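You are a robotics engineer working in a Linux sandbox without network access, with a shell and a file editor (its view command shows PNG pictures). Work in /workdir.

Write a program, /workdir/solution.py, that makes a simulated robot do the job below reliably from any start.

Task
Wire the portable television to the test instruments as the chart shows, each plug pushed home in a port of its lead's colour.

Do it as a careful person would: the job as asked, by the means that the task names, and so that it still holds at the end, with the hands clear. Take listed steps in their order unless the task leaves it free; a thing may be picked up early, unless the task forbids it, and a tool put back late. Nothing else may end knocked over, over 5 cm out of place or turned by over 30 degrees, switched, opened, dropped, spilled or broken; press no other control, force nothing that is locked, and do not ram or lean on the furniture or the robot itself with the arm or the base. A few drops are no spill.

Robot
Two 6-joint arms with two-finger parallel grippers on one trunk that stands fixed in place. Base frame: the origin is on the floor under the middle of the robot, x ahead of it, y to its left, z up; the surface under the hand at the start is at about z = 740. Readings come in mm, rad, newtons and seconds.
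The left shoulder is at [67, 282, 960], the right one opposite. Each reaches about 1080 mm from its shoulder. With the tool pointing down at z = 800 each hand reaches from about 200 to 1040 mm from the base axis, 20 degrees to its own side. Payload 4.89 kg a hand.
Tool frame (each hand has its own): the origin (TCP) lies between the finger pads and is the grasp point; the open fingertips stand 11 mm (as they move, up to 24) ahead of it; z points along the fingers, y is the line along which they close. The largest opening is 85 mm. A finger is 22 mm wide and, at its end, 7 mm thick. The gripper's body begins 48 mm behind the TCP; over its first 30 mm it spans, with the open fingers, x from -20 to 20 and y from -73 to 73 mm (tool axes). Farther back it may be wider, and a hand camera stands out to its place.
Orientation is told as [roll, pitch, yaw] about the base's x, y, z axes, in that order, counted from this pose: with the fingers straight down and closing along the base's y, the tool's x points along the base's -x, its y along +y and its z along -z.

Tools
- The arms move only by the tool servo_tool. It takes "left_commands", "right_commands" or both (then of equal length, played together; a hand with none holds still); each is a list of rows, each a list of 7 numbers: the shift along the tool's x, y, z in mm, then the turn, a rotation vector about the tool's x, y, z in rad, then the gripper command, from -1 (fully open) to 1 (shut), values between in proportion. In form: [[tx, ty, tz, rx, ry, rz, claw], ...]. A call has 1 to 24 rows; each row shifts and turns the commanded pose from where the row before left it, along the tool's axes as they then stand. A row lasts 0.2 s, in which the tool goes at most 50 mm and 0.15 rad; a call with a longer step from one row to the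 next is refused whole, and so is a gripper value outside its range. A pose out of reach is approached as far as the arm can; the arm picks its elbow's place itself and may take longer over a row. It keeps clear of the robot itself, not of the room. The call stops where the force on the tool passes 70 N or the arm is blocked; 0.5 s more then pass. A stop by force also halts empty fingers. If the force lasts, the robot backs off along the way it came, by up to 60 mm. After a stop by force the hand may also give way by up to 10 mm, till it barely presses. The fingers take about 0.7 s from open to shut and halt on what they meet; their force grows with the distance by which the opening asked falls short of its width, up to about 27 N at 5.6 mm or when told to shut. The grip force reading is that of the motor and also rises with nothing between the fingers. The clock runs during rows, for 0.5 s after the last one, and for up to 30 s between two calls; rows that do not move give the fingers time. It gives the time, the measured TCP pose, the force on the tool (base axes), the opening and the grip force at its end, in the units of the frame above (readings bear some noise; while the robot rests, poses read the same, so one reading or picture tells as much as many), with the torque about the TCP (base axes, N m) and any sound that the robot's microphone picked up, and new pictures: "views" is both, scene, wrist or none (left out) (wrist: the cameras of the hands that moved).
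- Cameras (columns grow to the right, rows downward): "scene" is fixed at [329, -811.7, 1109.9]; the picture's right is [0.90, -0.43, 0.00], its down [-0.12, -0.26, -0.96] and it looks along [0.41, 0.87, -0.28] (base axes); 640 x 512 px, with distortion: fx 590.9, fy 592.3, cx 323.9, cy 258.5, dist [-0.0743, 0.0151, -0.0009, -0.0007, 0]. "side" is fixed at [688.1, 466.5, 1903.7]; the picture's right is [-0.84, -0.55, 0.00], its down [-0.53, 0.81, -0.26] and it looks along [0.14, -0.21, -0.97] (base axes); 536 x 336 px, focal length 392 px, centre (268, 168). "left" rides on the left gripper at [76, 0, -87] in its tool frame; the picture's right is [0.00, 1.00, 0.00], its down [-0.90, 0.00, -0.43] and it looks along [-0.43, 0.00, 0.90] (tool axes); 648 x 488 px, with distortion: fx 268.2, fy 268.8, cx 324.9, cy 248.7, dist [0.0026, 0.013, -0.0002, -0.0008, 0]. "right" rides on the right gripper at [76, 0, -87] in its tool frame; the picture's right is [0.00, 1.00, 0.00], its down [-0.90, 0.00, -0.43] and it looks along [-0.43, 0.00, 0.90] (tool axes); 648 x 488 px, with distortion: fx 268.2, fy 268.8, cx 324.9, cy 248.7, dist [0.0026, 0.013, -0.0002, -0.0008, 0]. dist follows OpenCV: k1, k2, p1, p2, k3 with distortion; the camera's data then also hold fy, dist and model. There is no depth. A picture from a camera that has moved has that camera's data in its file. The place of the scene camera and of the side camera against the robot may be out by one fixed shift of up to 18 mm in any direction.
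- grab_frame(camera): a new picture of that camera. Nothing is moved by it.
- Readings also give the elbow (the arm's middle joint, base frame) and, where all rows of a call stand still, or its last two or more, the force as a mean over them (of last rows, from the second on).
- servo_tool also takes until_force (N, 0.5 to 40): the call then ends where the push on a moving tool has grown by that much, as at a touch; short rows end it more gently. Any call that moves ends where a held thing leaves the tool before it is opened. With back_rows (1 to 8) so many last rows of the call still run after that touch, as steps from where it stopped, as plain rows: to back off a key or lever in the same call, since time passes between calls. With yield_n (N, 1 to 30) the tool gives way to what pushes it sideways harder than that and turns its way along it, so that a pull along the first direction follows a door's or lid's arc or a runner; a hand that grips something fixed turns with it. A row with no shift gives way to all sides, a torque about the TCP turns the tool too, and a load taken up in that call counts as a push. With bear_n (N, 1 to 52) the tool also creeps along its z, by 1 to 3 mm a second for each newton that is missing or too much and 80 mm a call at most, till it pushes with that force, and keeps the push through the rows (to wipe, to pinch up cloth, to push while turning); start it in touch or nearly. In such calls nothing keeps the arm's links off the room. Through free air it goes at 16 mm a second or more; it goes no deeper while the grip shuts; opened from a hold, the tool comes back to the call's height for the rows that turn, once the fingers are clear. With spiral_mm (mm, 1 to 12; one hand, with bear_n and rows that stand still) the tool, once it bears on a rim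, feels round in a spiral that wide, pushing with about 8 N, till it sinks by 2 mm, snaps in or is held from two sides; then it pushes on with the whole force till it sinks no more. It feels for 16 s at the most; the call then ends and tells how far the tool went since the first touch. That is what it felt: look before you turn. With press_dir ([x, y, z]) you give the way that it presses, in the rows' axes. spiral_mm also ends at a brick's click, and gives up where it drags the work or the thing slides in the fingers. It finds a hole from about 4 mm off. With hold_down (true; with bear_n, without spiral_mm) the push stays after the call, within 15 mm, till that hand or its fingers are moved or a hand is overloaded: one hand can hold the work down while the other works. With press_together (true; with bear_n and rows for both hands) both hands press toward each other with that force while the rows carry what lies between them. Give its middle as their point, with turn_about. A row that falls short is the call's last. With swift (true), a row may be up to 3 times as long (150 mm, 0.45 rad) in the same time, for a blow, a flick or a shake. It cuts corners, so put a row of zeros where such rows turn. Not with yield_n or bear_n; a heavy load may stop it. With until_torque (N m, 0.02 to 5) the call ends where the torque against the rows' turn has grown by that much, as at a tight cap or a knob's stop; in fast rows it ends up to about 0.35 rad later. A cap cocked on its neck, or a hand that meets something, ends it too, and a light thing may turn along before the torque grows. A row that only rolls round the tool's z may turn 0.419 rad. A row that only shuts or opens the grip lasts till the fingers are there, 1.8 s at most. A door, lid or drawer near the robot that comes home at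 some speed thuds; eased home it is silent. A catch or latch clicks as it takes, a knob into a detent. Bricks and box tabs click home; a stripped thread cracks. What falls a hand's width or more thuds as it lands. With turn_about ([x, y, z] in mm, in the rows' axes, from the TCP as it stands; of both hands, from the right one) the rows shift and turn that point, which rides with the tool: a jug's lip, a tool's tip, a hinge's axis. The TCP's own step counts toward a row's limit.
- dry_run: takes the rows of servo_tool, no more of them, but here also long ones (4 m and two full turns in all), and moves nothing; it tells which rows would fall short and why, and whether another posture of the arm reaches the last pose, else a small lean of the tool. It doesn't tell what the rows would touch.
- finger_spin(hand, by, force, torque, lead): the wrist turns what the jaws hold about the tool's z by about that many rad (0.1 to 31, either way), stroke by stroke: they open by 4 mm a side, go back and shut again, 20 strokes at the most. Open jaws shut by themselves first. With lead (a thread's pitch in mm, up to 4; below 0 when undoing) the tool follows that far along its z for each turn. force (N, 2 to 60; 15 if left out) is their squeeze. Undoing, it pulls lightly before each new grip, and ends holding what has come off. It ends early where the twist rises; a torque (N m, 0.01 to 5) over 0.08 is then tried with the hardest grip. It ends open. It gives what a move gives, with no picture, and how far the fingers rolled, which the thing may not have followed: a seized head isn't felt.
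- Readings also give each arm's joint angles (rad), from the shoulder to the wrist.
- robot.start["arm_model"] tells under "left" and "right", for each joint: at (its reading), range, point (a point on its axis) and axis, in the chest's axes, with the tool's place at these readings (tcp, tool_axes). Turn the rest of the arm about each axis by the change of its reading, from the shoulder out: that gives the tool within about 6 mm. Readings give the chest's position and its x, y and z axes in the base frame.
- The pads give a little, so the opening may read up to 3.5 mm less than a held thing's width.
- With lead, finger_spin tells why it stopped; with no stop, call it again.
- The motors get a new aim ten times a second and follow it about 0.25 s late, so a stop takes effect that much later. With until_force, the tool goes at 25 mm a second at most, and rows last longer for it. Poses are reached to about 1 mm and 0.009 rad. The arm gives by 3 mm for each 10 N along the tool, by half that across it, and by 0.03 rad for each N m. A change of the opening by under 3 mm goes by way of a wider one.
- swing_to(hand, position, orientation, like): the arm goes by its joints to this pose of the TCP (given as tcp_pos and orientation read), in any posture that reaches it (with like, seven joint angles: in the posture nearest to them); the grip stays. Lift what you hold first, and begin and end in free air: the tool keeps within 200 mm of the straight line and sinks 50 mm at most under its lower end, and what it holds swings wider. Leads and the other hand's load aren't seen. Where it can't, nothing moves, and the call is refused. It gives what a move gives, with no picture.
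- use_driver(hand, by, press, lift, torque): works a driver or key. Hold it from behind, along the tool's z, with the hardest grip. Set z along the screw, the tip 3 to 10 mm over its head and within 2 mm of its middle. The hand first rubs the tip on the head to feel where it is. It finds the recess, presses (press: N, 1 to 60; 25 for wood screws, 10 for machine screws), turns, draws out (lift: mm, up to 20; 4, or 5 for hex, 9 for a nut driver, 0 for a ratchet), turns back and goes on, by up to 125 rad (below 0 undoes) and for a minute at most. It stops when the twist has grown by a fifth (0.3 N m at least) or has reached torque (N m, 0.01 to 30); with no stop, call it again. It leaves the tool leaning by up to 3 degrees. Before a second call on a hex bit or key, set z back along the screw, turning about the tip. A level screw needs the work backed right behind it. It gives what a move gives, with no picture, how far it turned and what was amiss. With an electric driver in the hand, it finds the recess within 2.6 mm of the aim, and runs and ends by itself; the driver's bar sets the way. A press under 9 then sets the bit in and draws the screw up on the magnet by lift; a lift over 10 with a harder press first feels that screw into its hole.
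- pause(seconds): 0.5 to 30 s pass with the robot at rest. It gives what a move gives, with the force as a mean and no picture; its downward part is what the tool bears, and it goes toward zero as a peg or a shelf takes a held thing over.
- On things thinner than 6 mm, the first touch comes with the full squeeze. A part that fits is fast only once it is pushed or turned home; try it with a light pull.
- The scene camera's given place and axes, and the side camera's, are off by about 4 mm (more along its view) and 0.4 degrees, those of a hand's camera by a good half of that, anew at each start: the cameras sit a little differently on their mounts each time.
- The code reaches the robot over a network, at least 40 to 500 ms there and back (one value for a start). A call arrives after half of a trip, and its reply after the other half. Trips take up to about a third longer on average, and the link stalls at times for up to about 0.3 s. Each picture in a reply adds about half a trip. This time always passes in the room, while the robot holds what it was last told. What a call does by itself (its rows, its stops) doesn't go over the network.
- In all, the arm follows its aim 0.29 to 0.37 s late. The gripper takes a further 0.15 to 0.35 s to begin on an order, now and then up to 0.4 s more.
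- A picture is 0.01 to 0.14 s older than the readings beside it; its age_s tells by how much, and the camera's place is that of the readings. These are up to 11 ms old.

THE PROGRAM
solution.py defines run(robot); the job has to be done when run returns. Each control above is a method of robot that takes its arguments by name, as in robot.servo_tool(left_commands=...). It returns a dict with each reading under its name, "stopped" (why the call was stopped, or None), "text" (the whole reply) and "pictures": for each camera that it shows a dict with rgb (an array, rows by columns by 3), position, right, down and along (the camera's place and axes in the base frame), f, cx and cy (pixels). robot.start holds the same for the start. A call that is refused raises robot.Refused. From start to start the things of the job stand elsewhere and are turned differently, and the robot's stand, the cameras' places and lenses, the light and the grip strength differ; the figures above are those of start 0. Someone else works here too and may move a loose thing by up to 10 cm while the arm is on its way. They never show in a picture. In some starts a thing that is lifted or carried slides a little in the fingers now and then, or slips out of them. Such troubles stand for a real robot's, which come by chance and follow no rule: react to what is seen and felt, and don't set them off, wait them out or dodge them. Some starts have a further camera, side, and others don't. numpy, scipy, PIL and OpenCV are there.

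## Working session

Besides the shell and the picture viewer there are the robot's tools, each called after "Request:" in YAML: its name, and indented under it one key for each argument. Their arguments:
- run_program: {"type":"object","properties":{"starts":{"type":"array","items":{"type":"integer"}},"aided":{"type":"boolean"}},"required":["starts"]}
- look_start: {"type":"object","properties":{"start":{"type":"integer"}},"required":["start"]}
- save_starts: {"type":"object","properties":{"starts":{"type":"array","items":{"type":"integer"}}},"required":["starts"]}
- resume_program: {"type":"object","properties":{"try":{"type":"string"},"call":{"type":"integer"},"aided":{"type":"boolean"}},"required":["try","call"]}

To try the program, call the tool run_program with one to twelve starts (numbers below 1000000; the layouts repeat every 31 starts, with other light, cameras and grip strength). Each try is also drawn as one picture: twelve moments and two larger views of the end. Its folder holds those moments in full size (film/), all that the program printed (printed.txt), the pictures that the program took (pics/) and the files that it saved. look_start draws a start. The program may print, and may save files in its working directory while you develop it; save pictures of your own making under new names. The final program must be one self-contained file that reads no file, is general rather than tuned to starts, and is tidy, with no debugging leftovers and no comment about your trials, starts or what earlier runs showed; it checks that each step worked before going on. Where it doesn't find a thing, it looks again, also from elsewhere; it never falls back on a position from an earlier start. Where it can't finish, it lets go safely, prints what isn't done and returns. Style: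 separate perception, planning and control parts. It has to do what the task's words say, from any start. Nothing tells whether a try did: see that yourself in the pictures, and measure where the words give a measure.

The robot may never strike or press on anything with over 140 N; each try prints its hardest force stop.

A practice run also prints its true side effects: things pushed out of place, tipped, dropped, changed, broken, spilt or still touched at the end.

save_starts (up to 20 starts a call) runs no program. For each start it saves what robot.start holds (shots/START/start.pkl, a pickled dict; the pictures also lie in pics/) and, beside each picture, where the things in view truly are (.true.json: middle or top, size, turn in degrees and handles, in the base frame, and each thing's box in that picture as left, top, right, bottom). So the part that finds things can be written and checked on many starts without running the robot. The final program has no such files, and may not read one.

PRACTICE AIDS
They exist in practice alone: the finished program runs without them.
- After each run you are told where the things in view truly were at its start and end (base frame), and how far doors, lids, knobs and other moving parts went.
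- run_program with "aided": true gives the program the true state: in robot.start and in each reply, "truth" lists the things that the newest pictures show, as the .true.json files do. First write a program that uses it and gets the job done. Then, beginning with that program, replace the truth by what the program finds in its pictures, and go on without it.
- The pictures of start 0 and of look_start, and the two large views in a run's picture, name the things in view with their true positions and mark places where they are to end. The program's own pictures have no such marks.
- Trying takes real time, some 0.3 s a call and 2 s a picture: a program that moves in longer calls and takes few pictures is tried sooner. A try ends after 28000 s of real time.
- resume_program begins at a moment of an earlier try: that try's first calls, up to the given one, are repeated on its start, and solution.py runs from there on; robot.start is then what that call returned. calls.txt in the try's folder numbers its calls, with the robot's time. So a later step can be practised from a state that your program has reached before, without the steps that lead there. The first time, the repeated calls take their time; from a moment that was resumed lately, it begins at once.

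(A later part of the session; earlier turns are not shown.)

```bash
cd /workdir && cat src/s_job.py
```

```text
# ----------------------------------------------------------------------------------------------
# The job
# ----------------------------------------------------------------------------------------------
EASY_GRASP = 45.0
HOME_GAP = 3.0
ROUNDS = 3


@dataclass
class Choice:
    """A loose plug, the port for it, the grasp on it, and the points of the things round it."""
    plug: Plug
    port: Port
    grasp: Grasp
    points: np.ndarray


class Job:
    """Keeps what is known of the bench, and decides what to do next."""

    def __init__(self, robot):
        self.arms = {hand: Arm(robot, hand) for hand in HANDS}
        self.arm = None
        self.ports = []
        self.filled = set()
        self.gaps = {}
        self.lying = {colour: [] for colour in COLOURS}
        self.crossed = []
        self.setbacks = Counter()
        self.bad_pinches = []

    # -- what is known -------------------------------------------------------------------------
    def ports_of(self, colour):
        return [port for port in self.ports if port.colour == colour]

    def free_ports(self, colour):
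        return [port for port in self.ports_of(colour) if port not in self.filled]

    def arcs(self):
        """For each lead whose two ports are known, how it lies once it is wired."""
        return {colour: wired_shape(*self.ports_of(colour))
                for colour in COLOURS if len(self.ports_of(colour)) == 2}

    def fixed(self):
        """Points along the plugs that sit in their ports."""
        return joined(seated(port).at(np.arange(0, PLUG_LENGTH, 4)) for port in self.filled)

    def wired(self):
        """Points along the plugs in their ports and the cables that hang from them."""
        arcs = self.arcs()
        return joined(arcs[port.colour] if port.colour in arcs and not self.free_ports(port.colour)
                      else seated(port).at(np.arange(0, 80, 4)) for port in self.filled)

    def undone(self):
        """The colours of the leads that aren't known to be home at both ends."""
        return [colour for colour in COLOURS if 2 != sum(
            port in self.filled and self.gaps.get(port, HOME_GAP) < HOME_GAP for port in self.ports_of(colour))]

    def note_move(self, colour, place, plug=None):
        """Notes that the loose plug at this place has left it, and where it lies now."""
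        rest = [other for other in self.lying[colour] if np.linalg.norm(other.front - place) > 15]
        self.lying[colour] = rest + [plug] * (plug is not None)

    # -- looking -------------------------------------------------------------------------------
    def use(self, hand):
        if self.arm is not self.arms[hand]:
            self.free_fingers()
            TAG("park")  # dev
            self.arms[HANDS[1 - HANDS.index(hand)]].park()
            self.arm = self.arms[hand]

    def survey(self, shift=0.0):
        """Finds the ports and the loose plugs, and how the hand cameras sit."""
        scans, slants, bench = [], [], []
        for hand, side in (("right", -1), ("left", 1)):
            self.use(hand)
            TAG("scan")  # dev
            cameras = [self.arm.look_from(pose.shifted([0, -side * shift, shift / 2])) for pose in scan_poses(side)]
            scans += cameras
            rough = spot_ports(cameras)
            if rough:
                slant_poses, down_poses = survey_poses(rough, side)
                TAG("cal")  # dev
                slants += map(self.arm.look_from, slant_poses)
                TAG("bench")  # dev
                bench += map(self.arm.look_from, down_poses)
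        mounts = {hand: arm.mount for hand, arm in self.arms.items()}
        self.ports = find_ports(scans, scans + slants, mounts)
        for hand, arm in self.arms.items():
            arm.mount = mounts[hand]
        trace("ports", [(p.colour[:3], *p.centre[:2].round(1).tolist(), round(np.degrees(p.yaw))) for p in self.ports])  # dev
        keep(ports=self.ports, mounts=mounts)  # dev
        if self.ports and bench:
            for camera in bench:
                camera.set_mount(mounts[camera.hand])
            views = [BenchView(camera, self.ports) for camera in bench]
            plugs = spot_plugs(views)
            self.lying = {colour: [p for p in plugs if p.colour == colour][:2] for colour in COLOURS}
            self.crossed = crossings(views)
        trace("lying", self.lying, self.crossed)  # dev

    def free_fingers(self):
        if self.ports and is_caught(self.arm):
            shed(self.arm, shedding_poses(self.arm.pose, self.ports))

    def look(self, poses):
        """Pictures from these poses, reached with empty fingers and without pulling at anything."""
        cameras = []
        for pose in poses:
            tag = _STATE["tag"]  # dev
            self.free_fingers()
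            TAG(tag)  # dev
            if not self.arm.move(pose, gap=SHUT_GAP, look=True, touch=5):
                shed(self.arm, shedding_poses(self.arm.pose, self.ports))
                TAG(tag)  # dev
                self.arm.move(pose, gap=SHUT_GAP, look=True, touch=8)
            cameras.append(self.arm.camera())
        return cameras

    def check_port(self, port):
        """Looks whether the port is still where it was, and finds it anew if not. Tells if it was seen."""
        TAG("port")  # dev
        poses = port_poses(port, self.ports)
        cameras = self.look(poses[:1])
        shift = port_shift(cameras[0], port)
        trace("shift", port.colour, shift)  # dev
        if shift is not None and abs(shift[0]) < 3 and abs(shift[1]) < 1.3:
            return True
        cameras += self.look(poses[1:])
        seen = set()
        for found in find_ports(cameras, cameras):
            for known in self.ports_of(found.colour):
                distance = np.linalg.norm(found.centre - known.centre)
                if distance < 105:
                    seen.add(known)
                if 1.2 < distance < 105:
                    trace("moved", known.colour, found.centre - known.centre, round(np.degrees(found.yaw)))  # dev
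                    known.centre, known.yaw = found.centre, found.yaw
        keep(ports=self.ports)  # dev
        return port in seen

    def inspect(self, ports):
        """Looks which of these ports hold a plug, and how far each plug stands out."""
        TAG("inspect")  # dev
        poses = inspection_poses(ports, self.ports)
        poses = poses[::-1] if self.arm.pose.place[1] > np.mean([p.place[1] for p in poses]) else poses
        views = [BenchView(camera, self.ports) for camera in self.look(poses)]
        for port in ports:
            gap = plug_gap(views, port)
            if gap is None and port in self.filled:
                if not self.check_port(port):
                    self.gaps.pop(port, None)
                    continue
                gap = plug_gap(views, port)
            if gap is None:
                self.filled.discard(port)
            else:
                self.filled.add(port)
                self.gaps[port] = gap

    def observe(self, spot, earlier=()):
        """Looks at the bench round this spot, and notes the loose plugs there."""
        poses = bench_poses(spot, self.ports)
        poses = poses[::-1] if self.arm.pose.place[1] > spot[1] else poses
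        scene = Scene([*earlier, *self.look(poses)], self.ports)
        for colour in COLOURS:
            seen = [p for p in scene.plugs if p.colour == colour and scene.shows(p)]
            kept = [p for p in self.lying[colour] if not scene.rules_out(p)
                    and all(np.linalg.norm(p.at(15) - q.at(15)) > 20 for q in seen)]
            for plug in filter(scene.shows, kept):
                plug.score = min(plug.score, 0.5)
            plugs = sorted(seen + kept, key=lambda p: -p.score)
            self.lying[colour] = plugs[:len(self.free_ports(colour))]
        trace("seen", [p for p in scene.plugs if scene.shows(p)])  # dev
        return scene

    def search(self, colour):
        """Looks for the lead's loose plugs. Gives the best scene, and those that show in it."""
        wanted, ports = len(self.free_ports(colour)), self.ports_of(colour)
        middle = np.mean([port.centre for port in ports], axis=0) - [80, 0, 0]
        last = self.whereabouts(colour, middle)
        side = np.sign(middle[1] - last[1]) or 1
        spots = [last] + [last + shift for shift in (
            [0, side * 120, 0], [-110, side * 120, 0], [-110, 0, 0], [-60, -side * 120, 0], [-60, side * 240, 0])]
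        best = None
        for spot in spots:
            TAG("local " + colour)  # dev
            scene = self.observe(spot)
            if abs(self.whereabouts(colour, spot)[1] - spot[1]) > 60:
                scene = self.observe(self.whereabouts(colour, spot))
            plugs = [p for p in self.lying[colour] if p in scene.plugs]
            merit = (len(plugs), len(scene.lead(colour)))
            if best is None or merit > best[0]:
                best = merit, scene, plugs
            if len(self.lying[colour]) == wanted and all(map(scene.shows, self.lying[colour])):
                break
        _, scene, plugs = best
        return scene, [fit_plug(scene.views, plug) for plug in plugs]

    def whereabouts(self, colour, otherwise):
        """The middle between the lead's loose plugs, as far as they are known."""
        return np.mean([p.at(20) for p in self.lying[colour]], axis=0) if self.lying[colour] else otherwise

    # -- doing ---------------------------------------------------------------------------------
    def carry(self, hold, goal, points, force=5.0):
        """Takes the held plug over these points to just above goal. Tells if it got there."""
        way = plan_carry(hold, self.arm.pose, goal, joined([points, self.wired()]), self.ports)
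        TAG("carry")  # dev
        return self.arm.move(*way, step=5, touch=force) and holds_plug(self.arm)

    def put_down(self, hold, plug, spot, points, force=5.0):
        """Lays the held plug, which lay as plug, on this spot or as near it as it will go."""
        if holds_plug(self.arm):
            self.carry(hold, spot, points, force)
        spot.front[:2] = hold.plug_at(self.arm.pose).front[:2]
        lay_down(self.arm, hold, spot)
        self.note_move(plug.colour, plug.front, spot)

    def clear_way(self, order):
        """Moves loose plugs from where the first lead of the order will come to lie."""
        arcs, tries = self.arcs(), Counter()

        def buried(colour):
            return [p for p in self.lying[colour] if room_for(p.front, p.yaw, arcs[order[0]])[0] < ROOM_NEEDED]

        while waiting := [p for colour in order[1:] if tries[colour] < 3 for p in buried(colour)]:
            colour, place = waiting[0].colour, waiting[0].at(20)
            tries[colour] += 1
            TAG("local " + colour)  # dev
            scene = self.observe(place)
            seen = [p for p in buried(colour) if p in scene.plugs]
            if not seen:
                continue
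            plug = fit_plug(scene.views, min(seen, key=lambda p: np.linalg.norm(p.at(20) - place)))
            points = scene.around(plug)
            coming = joined(arcs[c] for c in arcs if c not in order[order.index(colour):])
            trailing = (np.linalg.norm(points - plug.at(85), axis=1) < 45) & (points[:, 2] < BENCH_Z + 14)
            spot, cost = free_spot(plug, joined([coming, thinned(points[~trailing], 5.0)]), self.ports)
            grasp = plan_grasp(plug, points, self.fixed(), self.ports, spot.front)
            trace("stage", plug, spot, round(cost), grasp and (grasp.gap, grasp.entry, round(grasp.cost)))  # dev
            if grasp is None or grasp.cost > EASY_GRASP or np.linalg.norm(spot.front - plug.front) < 8:
                tries[colour] += 1
            elif hold := take_plug(self.arm, plug, grasp):
                self.put_down(hold, plug, spot, points)

    def free_plug(self, colour, scene, plug):
        """Draws a plug that can't be taken, or doesn't show, to a better place by its cable."""
        anchor = next((port for port in self.ports_of(colour) if port in self.filled), None)
        if plug is None and anchor is None:
            plug = next(iter(self.lying[colour]), None)
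        if plug is not None:
            end, behind = plug.front, plug.at(110)
        else:
            own = scene.lead(colour)
            if len(own) < 50:
                return False
            cells, run = along_cable(own, anchor.centre if anchor else own[0])
            end, behind = cells[run.argmax()], cells[np.abs(run.max() - 110 - run).argmin()]
        TAG("local " + colour)  # dev
        scene = self.observe(behind, [view.camera for view in scene.views])
        plan = plan_drag(scene, colour, end, anchor, self.wired(), self.ports, self.bad_pinches)
        trace("drag", end, plan and (plan[0].pose.place, round(plan[0].cost), plan[1][1].place, plan[2]))  # dev
        if plan is None:
            return False
        grasp, way, expected = plan
        if drag_cable(self.arm, grasp, way, min(3.0 + self.setbacks[colour], 6.0)):
            self.note_move(colour, end, expected)
        else:
            self.bad_pinches.append(grasp.pose.place)
            self.setbacks[colour] += 1
        return True

    def choose(self, scene, plugs, ports):
        """The best of these loose plugs to take next, with its port. None if none can be reached."""
        choices = []
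        for plug in plugs:
            points = scene.around(plug)
            costs = [pairing_cost(plug, port, plugs, ports) for port in ports]
            port = ports[np.argmin(costs)]
            grasp = plan_grasp(plug, points, self.fixed(), self.ports, port.centre)
            trace("option", plug, port.centre, np.round(costs), grasp and (grasp.gap, grasp.entry, round(grasp.cost)))  # dev
            if grasp:
                cost = min(costs) + grasp.cost + 100 * (grasp.cost > EASY_GRASP)
                choices.append((cost, Choice(plug, port, grasp, points)))
        return min(choices, key=lambda pair: pair[0])[1] if choices else None

    def plug_in(self, hold, choice):
        """Pushes the held plug home in its port; if that fails, lays it down again."""
        plug, port = choice.plug, choice.port
        goal = Plug(plug.colour, port.centre - (PIN_LENGTH[plug.colour] + 12) * heading(port.yaw), port.yaw)
        force = min(5.0 + 1.5 * self.setbacks[plug.colour], 10.0)
        if self.carry(hold, goal, choice.points, force) and push_home(self.arm, hold, port):
            let_go(self.arm)
            self.filled.add(port)
            self.gaps[port] = 0.0
            self.note_move(plug.colour, plug.front)
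            return True
        origin = Plug(plug.colour, plug.front + choice.grasp.entry, plug.yaw)
        spot, _ = free_spot(origin, joined([self.wired(), thinned(choice.points, 5.0)]), self.ports)
        self.put_down(hold, plug, spot, choice.points, force + 3)
        self.setbacks[plug.colour] += 1
        return False

    def wire(self, colour):
        """Plugs in what is still loose of this lead."""
        for port in self.free_ports(colour):
            self.check_port(port)
        daring = EASY_GRASP
        for _ in range(9):
            ports = self.free_ports(colour)
            if not ports:
                return
            scene, plugs = self.search(colour)
            choice = self.choose(scene, plugs, ports)
            if choice is None or choice.grasp.cost > daring:
                daring = max(daring, 0) + EASY_GRASP
                if self.free_plug(colour, scene, choice.plug if choice else next(iter(plugs), None)):
                    continue
                if choice is None:
                    return
            hold = take_plug(self.arm, choice.plug, choice.grasp)
            if hold is None:
                trace("MISSED", colour)  # dev
                daring = min(daring, EASY_GRASP) - 30
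            elif self.plug_in(hold, choice):
                daring = EASY_GRASP
            else:
                trace("FAILED", colour)  # dev
                self.inspect(self.ports_of(colour))
                for port in self.free_ports(colour):
                    self.check_port(port)

    def wire_all(self):
        """Goes once through the leads that have a loose end."""
        tried = set()
        while pending := [c for c in self.arcs() if self.free_ports(c) and c not in tried]:
            arcs = self.arcs()
            done = [c for c in arcs if not self.free_ports(c)]
            order = plan_order(pending, done, self.lying, self.crossed, arcs, self.ports)
            trace("order", order)  # dev
            self.use(hand_for(arcs[order[0]]))
            self.clear_way(order)
            self.wire(order[0])
            tried.add(order[0])

    def make_sure(self):
        """Looks at every port, and pushes home the plugs that stand out."""
        for hand in sorted(HANDS, key=lambda hand: self.arms[hand] is not self.arm):
            ports = [port for colour, arc in self.arcs().items() if hand_for(arc) == hand
                     for port in self.ports_of(colour)]
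            if not ports:
                continue
            self.use(hand)
            self.inspect(ports)
            proud = [port for port in ports if port in self.filled and self.gaps.get(port, 0) >= HOME_GAP]
            for port in proud:
                self.free_fingers()
                push_again(self.arm, port, self.gaps[port])
            if proud:
                self.inspect(ports)

    def work(self):
        for shift in (0.0, 40.0, 80.0):
            self.survey(shift)
            if len(self.arcs()) == len(COLOURS):
                break
        for _ in range(ROUNDS):
            self.wire_all()
            self.make_sure()
            if not set(self.undone()) & set(self.arcs()):
                return
            self.bad_pinches.clear()

    def withdraw(self):
        """Sets down whatever the working hand still holds, and takes that hand out of the way."""
        if self.arm is None:
            return
        if holds_plug(self.arm):
            self.arm.move(Pose(np.r_[self.arm.pose.place[:2], BENCH_Z + 27], self.arm.pose.axes), step=4, touch=4)
            let_go(self.arm)
        self.free_fingers()
        TAG("park")  # dev
        self.arm.park()


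def run(robot):
    robot = Recorder(robot)  # dev
    job = Job(robot)
    try:
        job.work()
    except robot.Refused as refusal:
        print("The robot refused a move:", refusal)
    job.withdraw()
    if job.undone():
        print("Not done: these leads are not home at both ends:", ", ".join(job.undone()))
    else:
        print("All leads are plugged in and were seen to be home.")
```

```bash
cd /workdir && cat src/d_leads.py
```

```text
# ----------------------------------------------------------------------------------------------
# Perception: the leads
# ----------------------------------------------------------------------------------------------
BARE, UNSEEN = -1, -2


def panel_line(ports, y):
    """How far ahead the instruments' panels stand at this y."""
    places = np.array(sorted((p.centre[1], p.centre[0]) for p in ports))
    return np.interp(y, places[:, 0], places[:, 1])


class BenchView:
    """A picture of the bench, split into one map for each lead's colour (0 to 1)."""

    def __init__(self, camera, ports):
        self.camera = camera
        image = camera.rgb.astype(np.float32) + 8
        height, width = image.shape[:2]
        pixels = grid([0, 0], np.array([1, 0]), np.array([0, 1]),
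                      np.arange(1.5, width, 4), np.arange(1.5, height, 4))
        rays = camera.rays(pixels)
        reach = (camera.place[2] - BENCH_Z) / np.maximum(-rays[..., 2], 0.05)
        spots = camera.place + rays * reach[..., None]
        room = cv2.resize((panel_line(ports, spots[..., 1]) - spots[..., 0]).astype(np.float32),
                          (width, height))
        self.on_bench = (room > 5) & camera.clear(np.dstack(np.mgrid[:height, :width][::-1]))
        scale = camera.focal[0] / np.median(reach[:camera.clear_rows // 4])
        self.bench = self._bench_colour(image, self.on_bench, scale)
        ratio = image / self.bench
        saturation, hue = saturation_and_hue(cv2.GaussianBlur(ratio, (0, 0), 0.5))
        light = np.log(ratio.mean(2))
        kind = nearest_hue(hue)
        self.maps = {name: ramp(saturation - EDGE_SATURATION[name], -0.2, 0.2) * (kind == k)
                     for k, name in enumerate(HUES_DEG)}
        grey = 1 - ramp(saturation, 0.2, 0.35)
        self.maps["white"] = grey * ramp(light, 0.04, 0.28)
        self.maps["black"] = grey * ramp(-light, 0.35, 0.85)
        self.maps = np.stack([self.maps[colour] for colour in COLOURS]).astype(np.float32)
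        self.labels = self._labels()

    def _labels(self):
        """For each pixel the index of a lead's colour, BARE or UNSEEN."""
        strength = cv2.GaussianBlur(self.maps.max(0), (0, 0), 1.0)
        core = strength > 0.55 * np.maximum(ndimage.maximum_filter(strength, 5), 0.5)
        kind = ndimage.uniform_filter(self.maps, (1, 3, 3)).argmax(0)
        return np.where(self.on_bench, np.where(core, kind, BARE), UNSEEN)

    def pixel_index(self, points):
        """Where the points fall in the flattened picture; those outside fall on its last pixel."""
        u, v = np.round(self.camera.project(points)).astype(int).T
        height, width = self.labels.shape
        inside = (u >= 0) & (u < width) & (v >= 0) & (v < height)
        return np.where(inside, v * width + u, height * width - 1)

    def label(self, points):
        return self.labels.ravel()[self.pixel_index(points)]

    def heights(self, points, known):
        """How high the known points stand that lie in the same line of sight as each point."""
        index, size = self.pixel_index(known), self.labels.size
        total, count = [cv2.blur(np.bincount(index, w, size).reshape(self.labels.shape), (5, 5))
                        for w in (known[:, 2] - BENCH_Z, np.ones(len(known)))]
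        return BENCH_Z + (total / (count + 1e-3)).ravel()[self.pixel_index(points)]

    def highest(self, points, values):
        """For each point, the highest of the values of the points in its line of sight."""
        index, top = self.pixel_index(points), np.zeros(self.labels.size, np.uint8)
        np.maximum.at(top, index, values.astype(np.uint8))
        return cv2.dilate(top.reshape(self.labels.shape), np.ones((3, 3))).ravel()[index]

    @staticmethod
    def _bench_colour(image, on_bench, scale):
        """The colour that the bare bench has at each pixel, shadows included."""
        size = (image.shape[1] // 4, image.shape[0] // 4)
        small = cv2.resize(image, size, interpolation=cv2.INTER_AREA)
        usable = cv2.resize(on_bench.astype(np.float32), size, interpolation=cv2.INTER_AREA) > 0.99
        bench = np.median(small[usable] if usable.any() else small.reshape(-1, 3), axis=0)
        plain = usable * (1 - ramp(saturation_and_hue(small / bench)[0], 0.15, 0.3))
        plain = np.maximum(plain, 1e-4).astype(np.float32)
        weight = plain
        for blur, tolerance in ((30, 0.4), (16, 0.2), (11, 0.12), (8, 0.08), (7, 0.08)):
            sigma = max(blur * scale / 4, 1.0)
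            bench = (cv2.GaussianBlur(small * weight[..., None], (0, 0), sigma)
                     / cv2.GaussianBlur(weight, (0, 0), sigma)[..., None])
            off = np.abs(np.log(small / bench)).max(2)
            weight = plain / (1 + (off / tolerance) ** 4)
        return cv2.resize(bench, image.shape[1::-1])

    def lookup(self, points):
        """The colours' maps at a grid of points, and which of the points show."""
        pixels = self.camera.project(points).astype(np.float32)
        u, v = pixels[..., 0], pixels[..., 1]
        seen = cv2.remap(self.on_bench.astype(np.uint8), u, v, cv2.INTER_NEAREST) > 0
        return np.stack([cv2.remap(m, u, v, cv2.INTER_LINEAR) for m in self.maps]), seen


def crossings(views):
    """Where leads cross on the bench: a list of the upper colour, the lower one and the place.

    Where the lines of two leads run through one pixel, that pixel has the upper one's colour.
    """
    angles, reach = np.radians(np.arange(0, 360, 7.5)), np.arange(8, 21, 3)
    du, dv = [np.round(np.outer(f(angles), reach)).astype(int) for f in (np.cos, np.sin)]
    votes, places = [], []
    for view in views:
        near = ndimage.maximum_filter(view.maps, (1, 19, 19)) > 0.8
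        v, u = np.nonzero((near.sum(0) > 1) & (view.labels >= 0))
        maps = np.pad(view.maps * view.on_bench, ((0, 0), (20, 20), (20, 20)))
        arms = maps[:, 20 + v[:, None, None] + dv, 20 + u[:, None, None] + du].mean(-1)
        lines = ramp(np.minimum(*np.split(arms, 2, -1)).max(-1), 0.55, 0.85)
        for k in np.flatnonzero((lines > 0).sum(0) > 1):
            ray = view.camera.rays([u[k], v[k]])
            places.append(view.camera.place + ray * (BENCH_Z + 5 - view.camera.place[2]) / ray[2])
            votes.append(np.outer(lines[:, k] * view.maps[:, v[k], u[k]], lines[:, k]))
    found, votes, places = [], np.array(votes), np.array(places)
    while len(places):
        near = np.linalg.norm(places - places[0], axis=1) < 25
        total = votes[near].sum(0)
        found += [(COLOURS[upper], COLOURS[lower], places[near].mean(0))
                  for upper, lower in np.argwhere(total > 1.5 * total.T + 10)]
        votes, places = votes[~near], places[~near]
    return found


@dataclass(eq=False)
class Plug:
    """A plug: the middle of its body's front, where the pin starts, and the way the pin points."""
    colour: str
    front: np.ndarray
    yaw: float
    pitch: float = 0.0
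    score: float = 0.0

    @property
    def axis(self):
        return np.cos(self.pitch) * heading(self.yaw) + np.sin(self.pitch) * UP

    def at(self, behind):
        """The points on the axis that lie so far behind the front."""
        return self.front - np.asarray(behind, float)[..., None] * self.axis


def bench_span(views):
    """The corners of the part of the bench that these views take in."""
    places = np.array([view.camera.place[:2] for view in views])
    return places.min(0) - [60, 150], places.max(0) + [200, 150]


def carve(views):
    """Points in space at which the views agree on a lead, and the index of each one's colour.

    A view may show another lead there, if that one lies high enough to hide the point. A point is
    left out if, in every view, its line of sight holds one that more views agree on.
    """
    low, high = bench_span(views)
    points = np.mgrid[low[0]:high[0]:2, low[1]:high[1]:2, BENCH_Z + 2:BENCH_Z + 90:2].reshape(3, -1).T
    for view in views:
        points = points[view.label(points) != BARE]
    labels = np.array([view.label(points) for view in views])
    votes = np.array([(labels == k).sum(0) for k in range(len(COLOURS))])
    agreed = votes.max(0) >= 2
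    points, labels, kinds = points[agreed], labels[:, agreed], votes.argmax(0)[agreed]
    differs = (labels != kinds) & (labels != UNSEEN)
    sure = points[~differs.any(0)]
    hidden = np.array([points[:, 2] < view.heights(points, sure) + 2 for view in views])
    possible = (hidden | ~differs).all(0)
    points, kinds, agrees = points[possible], kinds[possible], (labels == kinds)[:, possible]
    support = agrees.sum(0)
    real = np.any([own & (support >= view.highest(points, support * own))
                   for view, own in zip(views, agrees)], axis=0)
    points, kinds = points[real], kinds[real]
    dense = cKDTree(points).query_ball_point(points, 6.0, return_length=True) >= 7
    return points[dense], kinds[dense]


def plug_template(along, across):
    """Weights that sum to 1 over a plug and to -1 over the band round it. along counts backward."""
    radius = np.interp(along, *PLUG_OUTLINE.T)
    outside = np.maximum(np.abs(across) - radius, -along)
    in_reach = along < PLUG_OUTLINE[-1, 0]
    inner = ramp(-outside, -0.5, 1.0) * in_reach
    band = ramp(outside, 0.5, 2.0) * ramp(-outside, -6.0, -4.5) * in_reach
    return inner / inner.sum() - band / band.sum()


def top_view(views, xs, ys, z):
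    """The colours' maps on a level grid (rows by x), where at least two views agree."""
    points = grid([0, 0, z], beside(0), heading(0), ys, xs)
    total = np.zeros((len(COLOURS), len(xs), len(ys)), np.float32)
    weights, count = np.zeros((2, len(xs), len(ys)), np.float32)
    filled = np.ones_like(count)
    for view in views:
        maps, seen = view.lookup(points)
        sight = view.camera.place - points
        weight = seen * (sight[..., 2] / np.linalg.norm(sight, axis=2)) ** 4
        seen &= weight > 0.08
        total += maps * weight * seen
        weights += weight * seen
        count += seen
        filled = np.where(seen, np.minimum(filled, 0.4 + maps.sum(0)), filled)
    return total / np.maximum(weights, 1e-6) * filled * (count >= 2)


def spot_plugs(views):
    """What looks like a plug on the bench in these views, best first."""
    low, high = bench_span(views)
    xs, ys = np.arange(low[0], high[0], 1.5), np.arange(low[1], high[1], 1.5)
    z = BENCH_Z + PLUG_RADIUS
    maps = top_view(views, xs, ys, z)
    yaws = np.radians(np.arange(-180, 180, 7.5))
    middle, half = 14.0, 25
    dx, dy = 1.5 * np.mgrid[-half:half + 1, -half:half + 1]
    templates = np.stack([plug_template(middle - dx * np.cos(a) - dy * np.sin(a),
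                                        dy * np.cos(a) - dx * np.sin(a)) for a in yaws])
    templates = templates.reshape(len(yaws), -1).astype(np.float32)
    plugs = []
    for colour, own in zip(COLOURS, maps):
        thick = ndimage.gaussian_filter(own, 2.5)
        rows, columns = np.nonzero((thick > 0.42) & (thick > 0.85 * ndimage.maximum_filter(thick, 7)))
        if len(rows) == 0:
            continue
        windows = np.lib.stride_tricks.sliding_window_view(np.pad(own, half), dx.shape)
        scores = np.concatenate([windows[rows[k:k + 2000], columns[k:k + 2000]].reshape(-1, dx.size)
                                 @ templates.T for k in range(0, len(rows), 2000)])
        best = scores.max(1)
        for _ in range(5):
            k = best.argmax()
            if best[k] < 0.4:
                break
            yaw = yaws[scores[k].argmax()]
            front = np.array([xs[rows[k]], ys[columns[k]], z]) + middle * heading(yaw)
            plugs.append(Plug(colour, front, yaw, score=float(best[k])))
            offsets = 1.5 * np.c_[rows - rows[k], columns - columns[k]]
            best[(np.abs(offsets @ heading(yaw)[:2] + 4) < 28) & (np.abs(offsets @ beside(yaw)[:2]) < 11)] = 0
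    return sorted(plugs, key=lambda p: -p.score)


class Silhouette:
    """Scores poses of a plug by the evidence that its silhouette covers in one picture."""
    ZOOM = 3

    def __init__(self, camera, evidence, near):
        self.camera = camera
        reach = 50 * camera.focal[0] / max((near - camera.place) @ camera.axes[2], 60.0)
        size = int(2 * reach * self.ZOOM)
        self.corner = camera.project(near) - reach
        shift = np.float32([[1 / self.ZOOM, 0, self.corner[0]], [0, 1 / self.ZOOM, self.corner[1]]])
        self.evidence = cv2.warpAffine(evidence, shift, (size, size),
                                       flags=cv2.INTER_LINEAR | cv2.WARP_INVERSE_MAP)
        self.mask = np.zeros((size, size), np.uint8)
        self.pixel_area = (100 / size) ** 2
        angles = np.linspace(0, 2 * np.pi, 20, endpoint=False)
        self.circle = np.stack([np.cos(angles), np.sin(angles)], 1)

    def draw(self, front, axis):
        side = np.cross(UP, axis)
        side /= np.linalg.norm(side)
        ring = self.circle @ np.array([side, np.cross(axis, side)])
        rings = front - PLUG_OUTLINE[:, :1, None] * axis + PLUG_OUTLINE[:, 1:, None] * ring
        pixels = np.clip((self.camera.project(rings) - self.corner) * self.ZOOM, -2e4, 2e4)
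        pixels = np.round(pixels * 16).astype(np.int32)
        self.mask[:] = 0
        for part in (pixels[:3], pixels[3:5], pixels[5:]):
            cv2.fillConvexPoly(self.mask, cv2.convexHull(part.reshape(-1, 2)), 1, shift=4)
        return self.mask

    def score(self, front, axis):
        """Evidence times area, in square mm."""
        mask = self.draw(front, axis)
        return cv2.mean(self.evidence, mask)[0] * cv2.countNonZero(mask) * self.pixel_area


def climb(score, steps, rounds=4):
    """Pattern search from zero, along the given steps and their halves."""
    steps = np.asarray(steps, float)
    best = np.zeros(steps.shape[1])
    top = score(best)
    for _ in range(rounds):
        for _ in range(8):
            before = top
            for step in np.r_[steps, -steps]:
                value = score(best + step)
                if value > top:
                    best, top = best + step, value
            if top == before:
                break
        steps = steps / 2
    return best, top


def silhouettes(views, plug, start=0):
    """A scorer for each view that shows this plug, from so far behind its front on."""
    shapes = []
    for view in views:
        if view.camera.shows(plug.at([start, 30])).all():
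            own = view.maps[COLOURS.index(plug.colour)]
            others = view.maps[1:].sum(0) - own * (plug.colour != "black")
            evidence = (2 * own - 1) * (1 - 0.8 * np.minimum(others, 1)) * view.on_bench
            shapes.append(Silhouette(view.camera, evidence.astype(np.float32), plug.at(20)))
    return shapes


def fit_plug(views, plug):
    """The plug's pose, refined in these views. It lies flat unless it clearly doesn't."""
    shapes = silhouettes(views, plug)

    def changed(change):
        forward, aside, yaw, rise, pitch = np.pad(change, (0, 5 - len(change)))
        moved = Plug(plug.colour, plug.front, wrap(plug.yaw + yaw), pitch, plug.score)
        moved.front = (plug.at(18) + forward * heading(plug.yaw) + aside * beside(plug.yaw)
                       + rise * UP + 18 * moved.axis)
        return moved

    def score(change):
        moved = changed(change)
        return sum(shape.score(moved.front, moved.axis) for shape in shapes) / max(len(shapes), 1)

    flat, flat_score = climb(score, np.diag([2.0, 1.6, 0.08]))
    flat = np.r_[flat, 0, 0]
    steps = np.r_[np.diag([1.0, 0.8, 0.04, 2.0, 0.1]), [[-np.cos(plug.yaw), np.sin(plug.yaw), 0, 2.0, 0]]]
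    free, free_score = climb(lambda change: score(flat + change), steps, rounds=3)
    trace("fit", changed(flat), f"{flat_score:.0f} free {free_score:.0f} rise {free[3]:.1f} pitch {np.degrees(free[4]):.0f}")  # dev
    propped = (free[3] > 1.5 or abs(free[4]) > 0.1) and free_score > flat_score + 14
    return changed(flat + free if propped else flat)


def plug_gap(views, port):
    """How far the plug in this port stands out from home. None if no plug shows there."""
    views = [view for view in views if abs(view.camera.place[1] - port.centre[1]) < 120]
    shapes = silhouettes(views, Plug(port.colour, port.centre, port.yaw), 20)
    way, side = heading(port.yaw), beside(port.yaw)

    def score(gap, aside):
        return sum(shape.score(port.centre - gap * way + aside * side, way) for shape in shapes)

    gap, aside = max(product(np.arange(-8, 15, 0.5), np.arange(-4, 4.1, 1.0)), key=lambda at: score(*at))
    trace("gap", port.colour, gap, aside, round(score(gap, aside) / max(len(shapes), 1)), len(shapes))  # dev
    return gap if score(gap, aside) > 40 * len(shapes) else None


class Scene:
    """What some pictures show on the bench: the loose plugs, and all leads as points in space."""

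    def __init__(self, cameras, ports):
        self.views = [BenchView(camera, ports) for camera in cameras]
        self.plugs = spot_plugs(self.views)
        self.points, self.kinds = carve(self.views)

    def shows(self, plug):
        low, high = bench_span(self.views)
        ends = plug.at([0, 40])
        within = np.all((ends[:, :2] > low + 15) & (ends[:, :2] < high - 15))
        return within and sum((view.label(ends) != UNSEEN).all() for view in self.views) >= 2

    def rules_out(self, plug):
        """Whether some view shows bare bench where this plug was thought to lie."""
        body = joined(plug.at(np.arange(4.0, 28.0, 2.0)) + aside * beside(plug.yaw) for aside in (-4.5, 0, 4.5))
        return any(np.mean(view.label(body) == BARE) > 0.6 for view in self.views)

    def lead(self, colour):
        return self.points[self.kinds == COLOURS.index(colour)]

    def around(self, plug):
        """The points that are not this plug, its shadow, or its cable just behind it."""
        behind = np.arange(-PIN_LENGTH[plug.colour], 46.0, 3.0)
        balls = plug.at(behind)
        radii = np.where(behind < -2, 4.0, np.interp(behind, *PLUG_OUTLINE.T)) + 1.8
        clear = np.zeros(len(self.points), int)
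        for view in self.views:
            rays = self.points - view.camera.place
            rays /= np.linalg.norm(rays, axis=1, keepdims=True)
            sights = balls - view.camera.place
            clear += ((sights ** 2).sum(1) - (rays @ sights.T) ** 2 > radii ** 2).all(1)
        own = self.kinds == COLOURS.index(plug.colour)
        low = self.points[:, 2] < plug.at([0, 40])[:, 2].max() + 5
        grey = self.kinds <= COLOURS.index("white")
        at_pin = np.linalg.norm(self.points - plug.at(-6), axis=1) < 11
        trailing = own & low & (np.linalg.norm(self.points - plug.at(50), axis=1) < 18)
        return self.points[~(((own | grey & at_pin) & (clear < 2)) | trailing)]


def held_colour(camera, plug):
    """The colour that the picture shows where this plug's body should be."""
    spots = plug.at(np.arange(12.0, 34.0, 2.0))[:, None] + np.outer([-1.5, 0, 1.5], beside(plug.yaw))
    bench = np.median(camera.rgb[:camera.clear_rows].reshape(-1, 3), axis=0)
    ratio = (np.median(camera.sample(spots).reshape(-1, 3), axis=0) + 4) / (bench + 4)
    saturation, hue = saturation_and_hue(ratio[None])
    trace("held", ratio * 100, saturation * 100, hue)  # dev
    if saturation[0] > 0.35:
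        return list(HUES_DEG)[nearest_hue(hue)[0]]
    return "white" if ratio.mean() > 0.45 else "black"
```

```bash
cd /workdir && cat src/c_ports.py dev.py build.py summ.py show.sh; ls runs
```

```text
# ----------------------------------------------------------------------------------------------
# Perception: the ports
# ----------------------------------------------------------------------------------------------
def ramp(value, low, high):
    return np.clip((value - low) / (high - low), 0, 1)


def saturation_and_hue(ratio):
    hsv = cv2.cvtColor(np.ascontiguousarray(ratio, np.float32).reshape(-1, 1, 3), cv2.COLOR_RGB2HSV)
    hsv = hsv.reshape(ratio.shape)
    return hsv[..., 1], hsv[..., 0]


def nearest_hue(hue):
    """Index into HUES_DEG of the nearest hue."""
    known = np.array(list(HUES_DEG.values()), np.float32)
    return np.abs((hue[..., None] - known + 180) % 360 - 180).argmin(-1)


@dataclass(eq=False)
class Port:
    centre: np.ndarray
    yaw: float = 0.0
    colour: str = None


def ring_score(image, radius):
    """For each pixel, how fully edges run along a circle of this radius about it (0 to 1)."""
    image = cv2.GaussianBlur(np.sqrt(np.maximum(image, 0) + 8), (0, 0), 0.6)
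    gx = cv2.Sobel(image, cv2.CV_32F, 1, 0) / 8
    gy = cv2.Sobel(image, cv2.CV_32F, 0, 1) / 8
    xx, yy, xy = [cv2.GaussianBlur(p.sum(2), (0, 0), 0.8) for p in (gx * gx, gy * gy, gx * gy)]
    power = xx + yy + 0.012
    reach = int(radius + 3)
    y, x = np.mgrid[-reach:reach + 1, -reach:reach + 1]
    ring = np.exp(-0.5 * ((np.hypot(x, y) - radius) / 0.8) ** 2)
    ring /= ring.sum()
    twice = 2 * np.arctan2(y, x)
    return (cv2.filter2D((xx - yy) / power, -1, ring * np.cos(twice))
            + cv2.filter2D(2 * xy / power, -1, ring * np.sin(twice)))


def spot_ports(cameras):
    """Rough places of the round ports on the upright panels that face the robot."""
    xs, ys = np.arange(720.0, 1060.0, 2.0), np.arange(-650.0, 650.0)
    heights = np.arange(15.0, -16.0, -1.0)
    total, count = np.zeros((2, len(xs), len(ys)))
    for camera in cameras:
        image = camera.rgb.astype(np.float32)
        for row, x in enumerate(xs):
            points = grid([x, 0, BENCH_Z + PORT_HEIGHT], beside(0), UP, ys, heights)
            sight = points[15] - camera.place
            seen = camera.shows(points[3]) & camera.shows(points[-4])
            seen &= np.abs(sight[:, 1]) < 0.8 * sight[:, 0]
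            if seen.any():
                first, last = np.flatnonzero(seen)[[0, -1]] + [-15, 16]
                span = slice(max(first, 0), last)
                score = ring_score(camera.sample(points[:, span], image), PORT_RADIUS)
                score = ndimage.maximum_filter1d(score[13:18].max(0), 5)
                total[row, span] += score * seen[span]
                count[row] += seen
    score = ndimage.gaussian_filter(total / np.maximum(count, 1), 1.0)
    peaks = (score == ndimage.maximum_filter(score, (25, 41))) & (score > 0.55)
    return [Port(np.array([xs[i], ys[j], BENCH_Z + PORT_HEIGHT])) for i, j in zip(*np.nonzero(peaks))]


@dataclass
class Sighting:
    """A port in one picture: its centre, and the ends of two half axes of its disc, in pixels."""
    camera: Camera
    pixel: np.ndarray
    outline: np.ndarray
    inside: np.ndarray
    brightness: float


def sight_port(camera, port, search=6.0):
    """Finds the port near where it is expected and fits its outline. None if it doesn't show."""
    side = beside(port.yaw)
    sight = port.centre - camera.place
    distance = np.linalg.norm(sight)
    rim = port.centre + 13 * np.array([side, -side, UP, -UP])
    if sight @ heading(port.yaw) < 0.5 * distance or distance > 380 or not camera.shows(rim).all():
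        return None
    image = camera.rgb.astype(np.float32)
    steps = np.arange(-np.ceil(search) - 15, np.ceil(search) + 16)
    score = ring_score(camera.sample(grid(port.centre, side, UP, steps, steps), image), PORT_RADIUS)
    score[np.hypot(steps[:, None], steps[None]) > search] = 0
    row, column = np.unravel_index(score.argmax(), score.shape)
    if score[row, column] < 0.3:
        return None

    angles = np.linspace(0, 2 * np.pi, 72, endpoint=False)
    radii = np.arange(8.0, 13.01, 0.25)
    circle = np.stack([np.cos(angles), np.sin(angles)], 1)
    terms = np.c_[circle, np.cos(2 * angles), np.sin(2 * angles)]
    fit = np.array([steps[column], steps[row], 0.0, 0.0])
    image = np.sqrt(image + 8)

    def disc(radii):
        stretch = np.eye(2) + np.array([[fit[2], fit[3]], [fit[3], -fit[2]]]) / PORT_RADIUS
        flat = fit[:2] + radii[None, :, None] * (circle @ stretch)[:, None, :]
        return port.centre + flat[..., :1] * side + flat[..., 1:] * UP

    for _ in range(8):
        polar = camera.sample(disc(radii), image)
        profile = np.median(polar, axis=0)
        slope = np.gradient(profile, radii, axis=0)
        slope -= slope.mean(0)
        error = polar - profile
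        error -= error.mean(1, keepdims=True)
        shift = -(error * slope).sum((1, 2)) / max((slope ** 2).sum(), 1e-9)
        weight = np.ones(len(angles))
        for _ in range(4):
            step = np.linalg.lstsq(terms * weight[:, None], shift * weight, rcond=None)[0]
            weight = 1 / np.sqrt(1 + ((shift - terms @ step) / 0.15) ** 2)
        fit += np.clip(step, -0.8, 0.8)
    polar = polar - polar.mean(1, keepdims=True)
    profile = polar.mean(0)
    likeness = (polar * profile).sum((1, 2)) / np.sqrt(
        (polar ** 2).sum((1, 2)) * (profile ** 2).sum() + 1e-9)
    roundness = float(np.mean(likeness > 0.7))
    if roundness < 0.7 or np.abs(fit[2:]).max() > 2.5:
        return None
    centre = port.centre + fit[0] * side + fit[1] * UP
    outline = camera.project(disc(np.array([PORT_RADIUS]))[::6, 0])
    inside = np.median(camera.sample(disc(np.array([7.0, 8.0, 9.0]))).reshape(-1, 3), axis=0)
    brightness = inside.mean() / np.percentile(camera.rgb[:camera.clear_rows:4, ::4], 60)
    return Sighting(camera, camera.project(centre), outline, inside, brightness)


def adjust(ports, sightings, mounts=None):
    """Moves the ports, and the cameras' mounts if given, to agree with the sightings.

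    sightings holds one list for each port. Returns the misfit in pixels.
    """
    hands = list(mounts or ())
    cameras = {s.camera for seen in sightings for s in seen}
    start = np.concatenate([p.centre for p in ports] + [mounts[h] for h in hands])
    looseness = np.array([3.0, 3.0, 3.0, 0.005, 0.005, 0.005])

    def unpack(values):
        for k, hand in enumerate(hands):
            mounts[hand] = values[3 * len(ports) + 6 * k:][:6].copy()
        for camera in cameras:
            if camera.hand in hands:
                camera.set_mount(mounts[camera.hand])
        for k, port in enumerate(ports):
            port.centre = values[3 * k:3 * k + 3].copy()

    def misfit(values):
        unpack(values)
        parts = [s.camera.project(p.centre) - s.pixel for p, seen in zip(ports, sightings) for s in seen]
        parts.append(0.02 * (values - start)[:3 * len(ports)])
        parts.append([0.7 * (p.centre[2] - BENCH_Z - PORT_HEIGHT) for p in ports])
        return np.concatenate(parts + [0.3 * mounts[h] / looseness for h in hands])

    scale = np.concatenate([np.ones(3 * len(ports))] + [looseness / 3 for _ in hands])
    result = optimize.least_squares(misfit, start, loss="soft_l1", f_scale=0.5, x_scale=scale)
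    errors = misfit(result.x)[:2 * sum(map(len, sightings))]
    return float(np.sqrt(np.mean(errors ** 2)))


def facing_of(port, sightings):
    """The heading into the panel for which the port's outline is roundest in all sightings."""
    yaws = np.radians(np.arange(-30, 30.1, 0.25))
    normals = np.stack([heading(y) for y in yaws])
    cost = np.zeros(len(yaws))
    for s in sightings:
        centre_ray, rays = s.camera.rays(s.pixel), s.camera.rays(s.outline)
        centre = centre_ray * np.linalg.norm(port.centre - s.camera.place)
        points = rays[None] * ((normals @ centre)[:, None] / (normals @ rays.T))[..., None]
        radii = np.linalg.norm(points - centre, axis=2)
        cost += np.log(1 + (radii.std(1) / radii.mean(1) / 0.015) ** 2)
    return float(yaws[cost.argmin()])


def disc_colour(sightings):
    saturation, hue = saturation_and_hue(np.median([s.inside for s in sightings], axis=0)[None])
    if saturation[0] > 0.42:
        return list(HUES_DEG)[nearest_hue(hue)[0]]
    return "white" if np.median([s.brightness for s in sightings]) > 0.6 else "black"


def find_ports(scans, cameras, mounts=None):
    """The ports that show in these pictures, from right to left. Corrects mounts if given."""
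    ports = sorted(spot_ports(scans), key=lambda p: p.centre[1])
    for search in (8, 3):
        sightings = [[s for s in (sight_port(c, p, search) for c in cameras) if s] for p in ports]
        ports = [p for p, seen in zip(ports, sightings) if len(seen) > 1]
        sightings = [seen for seen in sightings if len(seen) > 1]
        if not ports:
            return []
        adjust(ports, sightings, mounts)
        for port, seen in zip(ports, sightings):
            port.yaw, port.colour = facing_of(port, seen), disc_colour(seen)
    return [port for port in ports if abs(port.centre[2] - BENCH_Z - PORT_HEIGHT) < 2]


def port_shift(camera, port):
    """How far the port has moved, by one picture. None if it doesn't show near its place."""
    seen = sight_port(camera, port)
    if seen is None or disc_colour([seen]) != port.colour:
        return None
    ray = camera.rays(seen.pixel)
    return camera.place + ray * (port.centre[2] - camera.place[2]) / ray[2] - port.centre


import pickle, time
np.set_printoptions(precision=1, suppress=True, linewidth=250)
_LOG = open("log.txt", "w")
_STATE = {"tag": "", "kept": {}, "calls": []}
Plug.__repr__ = lambda p: f"<{p.colour[:3]} {p.front[0]:.1f} {p.front[1]:.1f} {p.front[2]:.1f} {np.degrees(p.yaw):.0f}d s{p.score:.2f}>"
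def TAG(tag): _STATE["tag"] = tag
def trace(*a): print("#", *a, file=_LOG, flush=True)
def _plain(v):
    if isinstance(v, dict): return {k: _plain(x) for k, x in v.items()}
    if isinstance(v, (list, tuple)): return [_plain(x) for x in v]
    if hasattr(v, "__dataclass_fields__"): return _plain(vars(v))
    return v.copy() if isinstance(v, np.ndarray) else v
def keep(**kw):
    with open("kept.pkl", "ab") as f: pickle.dump((len(_STATE["calls"]), _plain(kw)), f)
class Recorder:
    def __init__(s, robot): s.r = robot; s.start = robot.start; s.Refused = robot.Refused; s.cpu = time.process_time()
    def __getattr__(s, name):
        def call(**kw):
            if len(_STATE["calls"]) == 900: _STATE["calls"].append(1); raise s.Refused("call cap")
            cpu = time.process_time() - s.cpu
            L = getattr(s.r, name)(**kw)
            s.cpu = time.process_time()
            h = "left" if "left_commands" in kw or kw.get("hand") == "left" else "right"
            rec = {k: v for k, v in L.items() if k != "pictures"}
            rec.update(tag=_STATE["tag"], hand=h, n=len(_STATE["calls"]) + 1, pics=list(L.get("pictures", {})), kw=kw)
            _STATE["calls"].append(1)
            with open("calls.pkl", "ab") as f: pickle.dump(rec, f)
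            if h + "_tcp_pos" in L:
                extra = [l for l in L["text"].split("\n") if l.startswith("heard")]
                print(rec["n"], rec["tag"], h[0], f"t{L['time_s']:.0f}", np.array(L[h + "_tcp_pos"]), np.degrees(L[h + "_orientation"]).round().astype(int), "F", np.array(L[h + "_ft_force"]), "o", L[h + "_opening"],
                      "PIC" if rec["pics"] else "", (L["stopped"] or "")[11:70], *extra, f"cpu{cpu:.1f}" if cpu > 1 else "", file=_LOG, flush=True)
            return L
        return call
import glob,sys,re
src=''.join(open(f).read() for f in sorted(glob.glob('/workdir/src/[a-z]_*.py')))
if len(sys.argv)>1 and sys.argv[1]=='final':
    src=''.join(l for l in src.splitlines(True) if not l.rstrip().endswith('# dev'))
else: src+=open('/workdir/dev.py').read()
compile(src,'solution.py','exec')
open('/workdir/solution.py','w').write(src); print(len(src.splitlines()),'lines')
import sys,re,glob
for d in sorted(glob.glob(f'runs/{sys.argv[1]}*'),key=lambda d:int(d.split('start')[1])):
    out=[];n=0
    for l in open(d+'/log.txt'):
        w=l.split()
        if l[0]!='#' and w[0].isdigit(): n=w[0]
        if l.startswith('# order'): out.append('| '+w[2][2:5].upper())
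        elif l.startswith('# stage'): out.append(f'st:{w[2][1:]}@{n}')
        elif l.startswith('# drag'): out.append(f'DRAG@{n}')
        elif l.startswith('# moved') : out.append('mv') if out[-1]!='mv' else 0
        elif l.startswith('# FAILED'): out.append(f'FAIL@{n}')
        elif l.startswith('# SHED'): out.append(f'SHED@{n}')
        elif l.startswith('# MISSED'): out.append(f'MISS@{n}')
        elif l.startswith('# gap'):
            if float(w[3])>=2 or int(w[5])<55: out.append(f'gap:{w[2][:3]}{w[3]}/{w[5]}@{n}')
        elif l.startswith('# depth'): out.append('S' if 'snap' in l else w[3].split('.')[0])
        elif l[0]!='#':
            if 'pop' in l or 'thud' in l: out.append(f'{l.split("heard:")[-1].split()[0]}@{n}')
            if ' row ' in l and w[1] not in('push','pull','press'): out.append(f'{w[1]}!@{n}')
    print(d[9:],' '.join(out),'==',open(d+'/printed.txt').read().strip()[-90:])
#!/bin/bash
# show.sh run a b
awk -v a=$2 -v b=$3 '($1+0>0){n=$1} n>=a && n<=b' runs/$1/log.txt | sed -E 's/\((left|right) hand\): the force on the tool changed by as[a-z ]*(heard|$|cpu)/! \2/; s/ +/ /g; s/\[ /[/g' | cut -c1-${4:-220}; echo
002_start0
003_start0
003_start10
003_start4
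004_start0
005_start0
006_start1
006_start12
006_start15
006_start2
006_start4
006_start6
006_start8
006_start9
007_start0
007_start1
007_start2
007_start3
007_start4
007_start5
007_start6
007_start7
008_start0
008_start1
008_start3
008_start6
008_start7
008_start9
009_start0
009_start10
009_start2
009_start4
009_start5
009_start6
009_start7
009_start8
010_start6
011_start6
012_start1
012_start11
012_start12
012_start13
012_start14
012_start15
012_start3
012_start37
012_start6
012_start9
```

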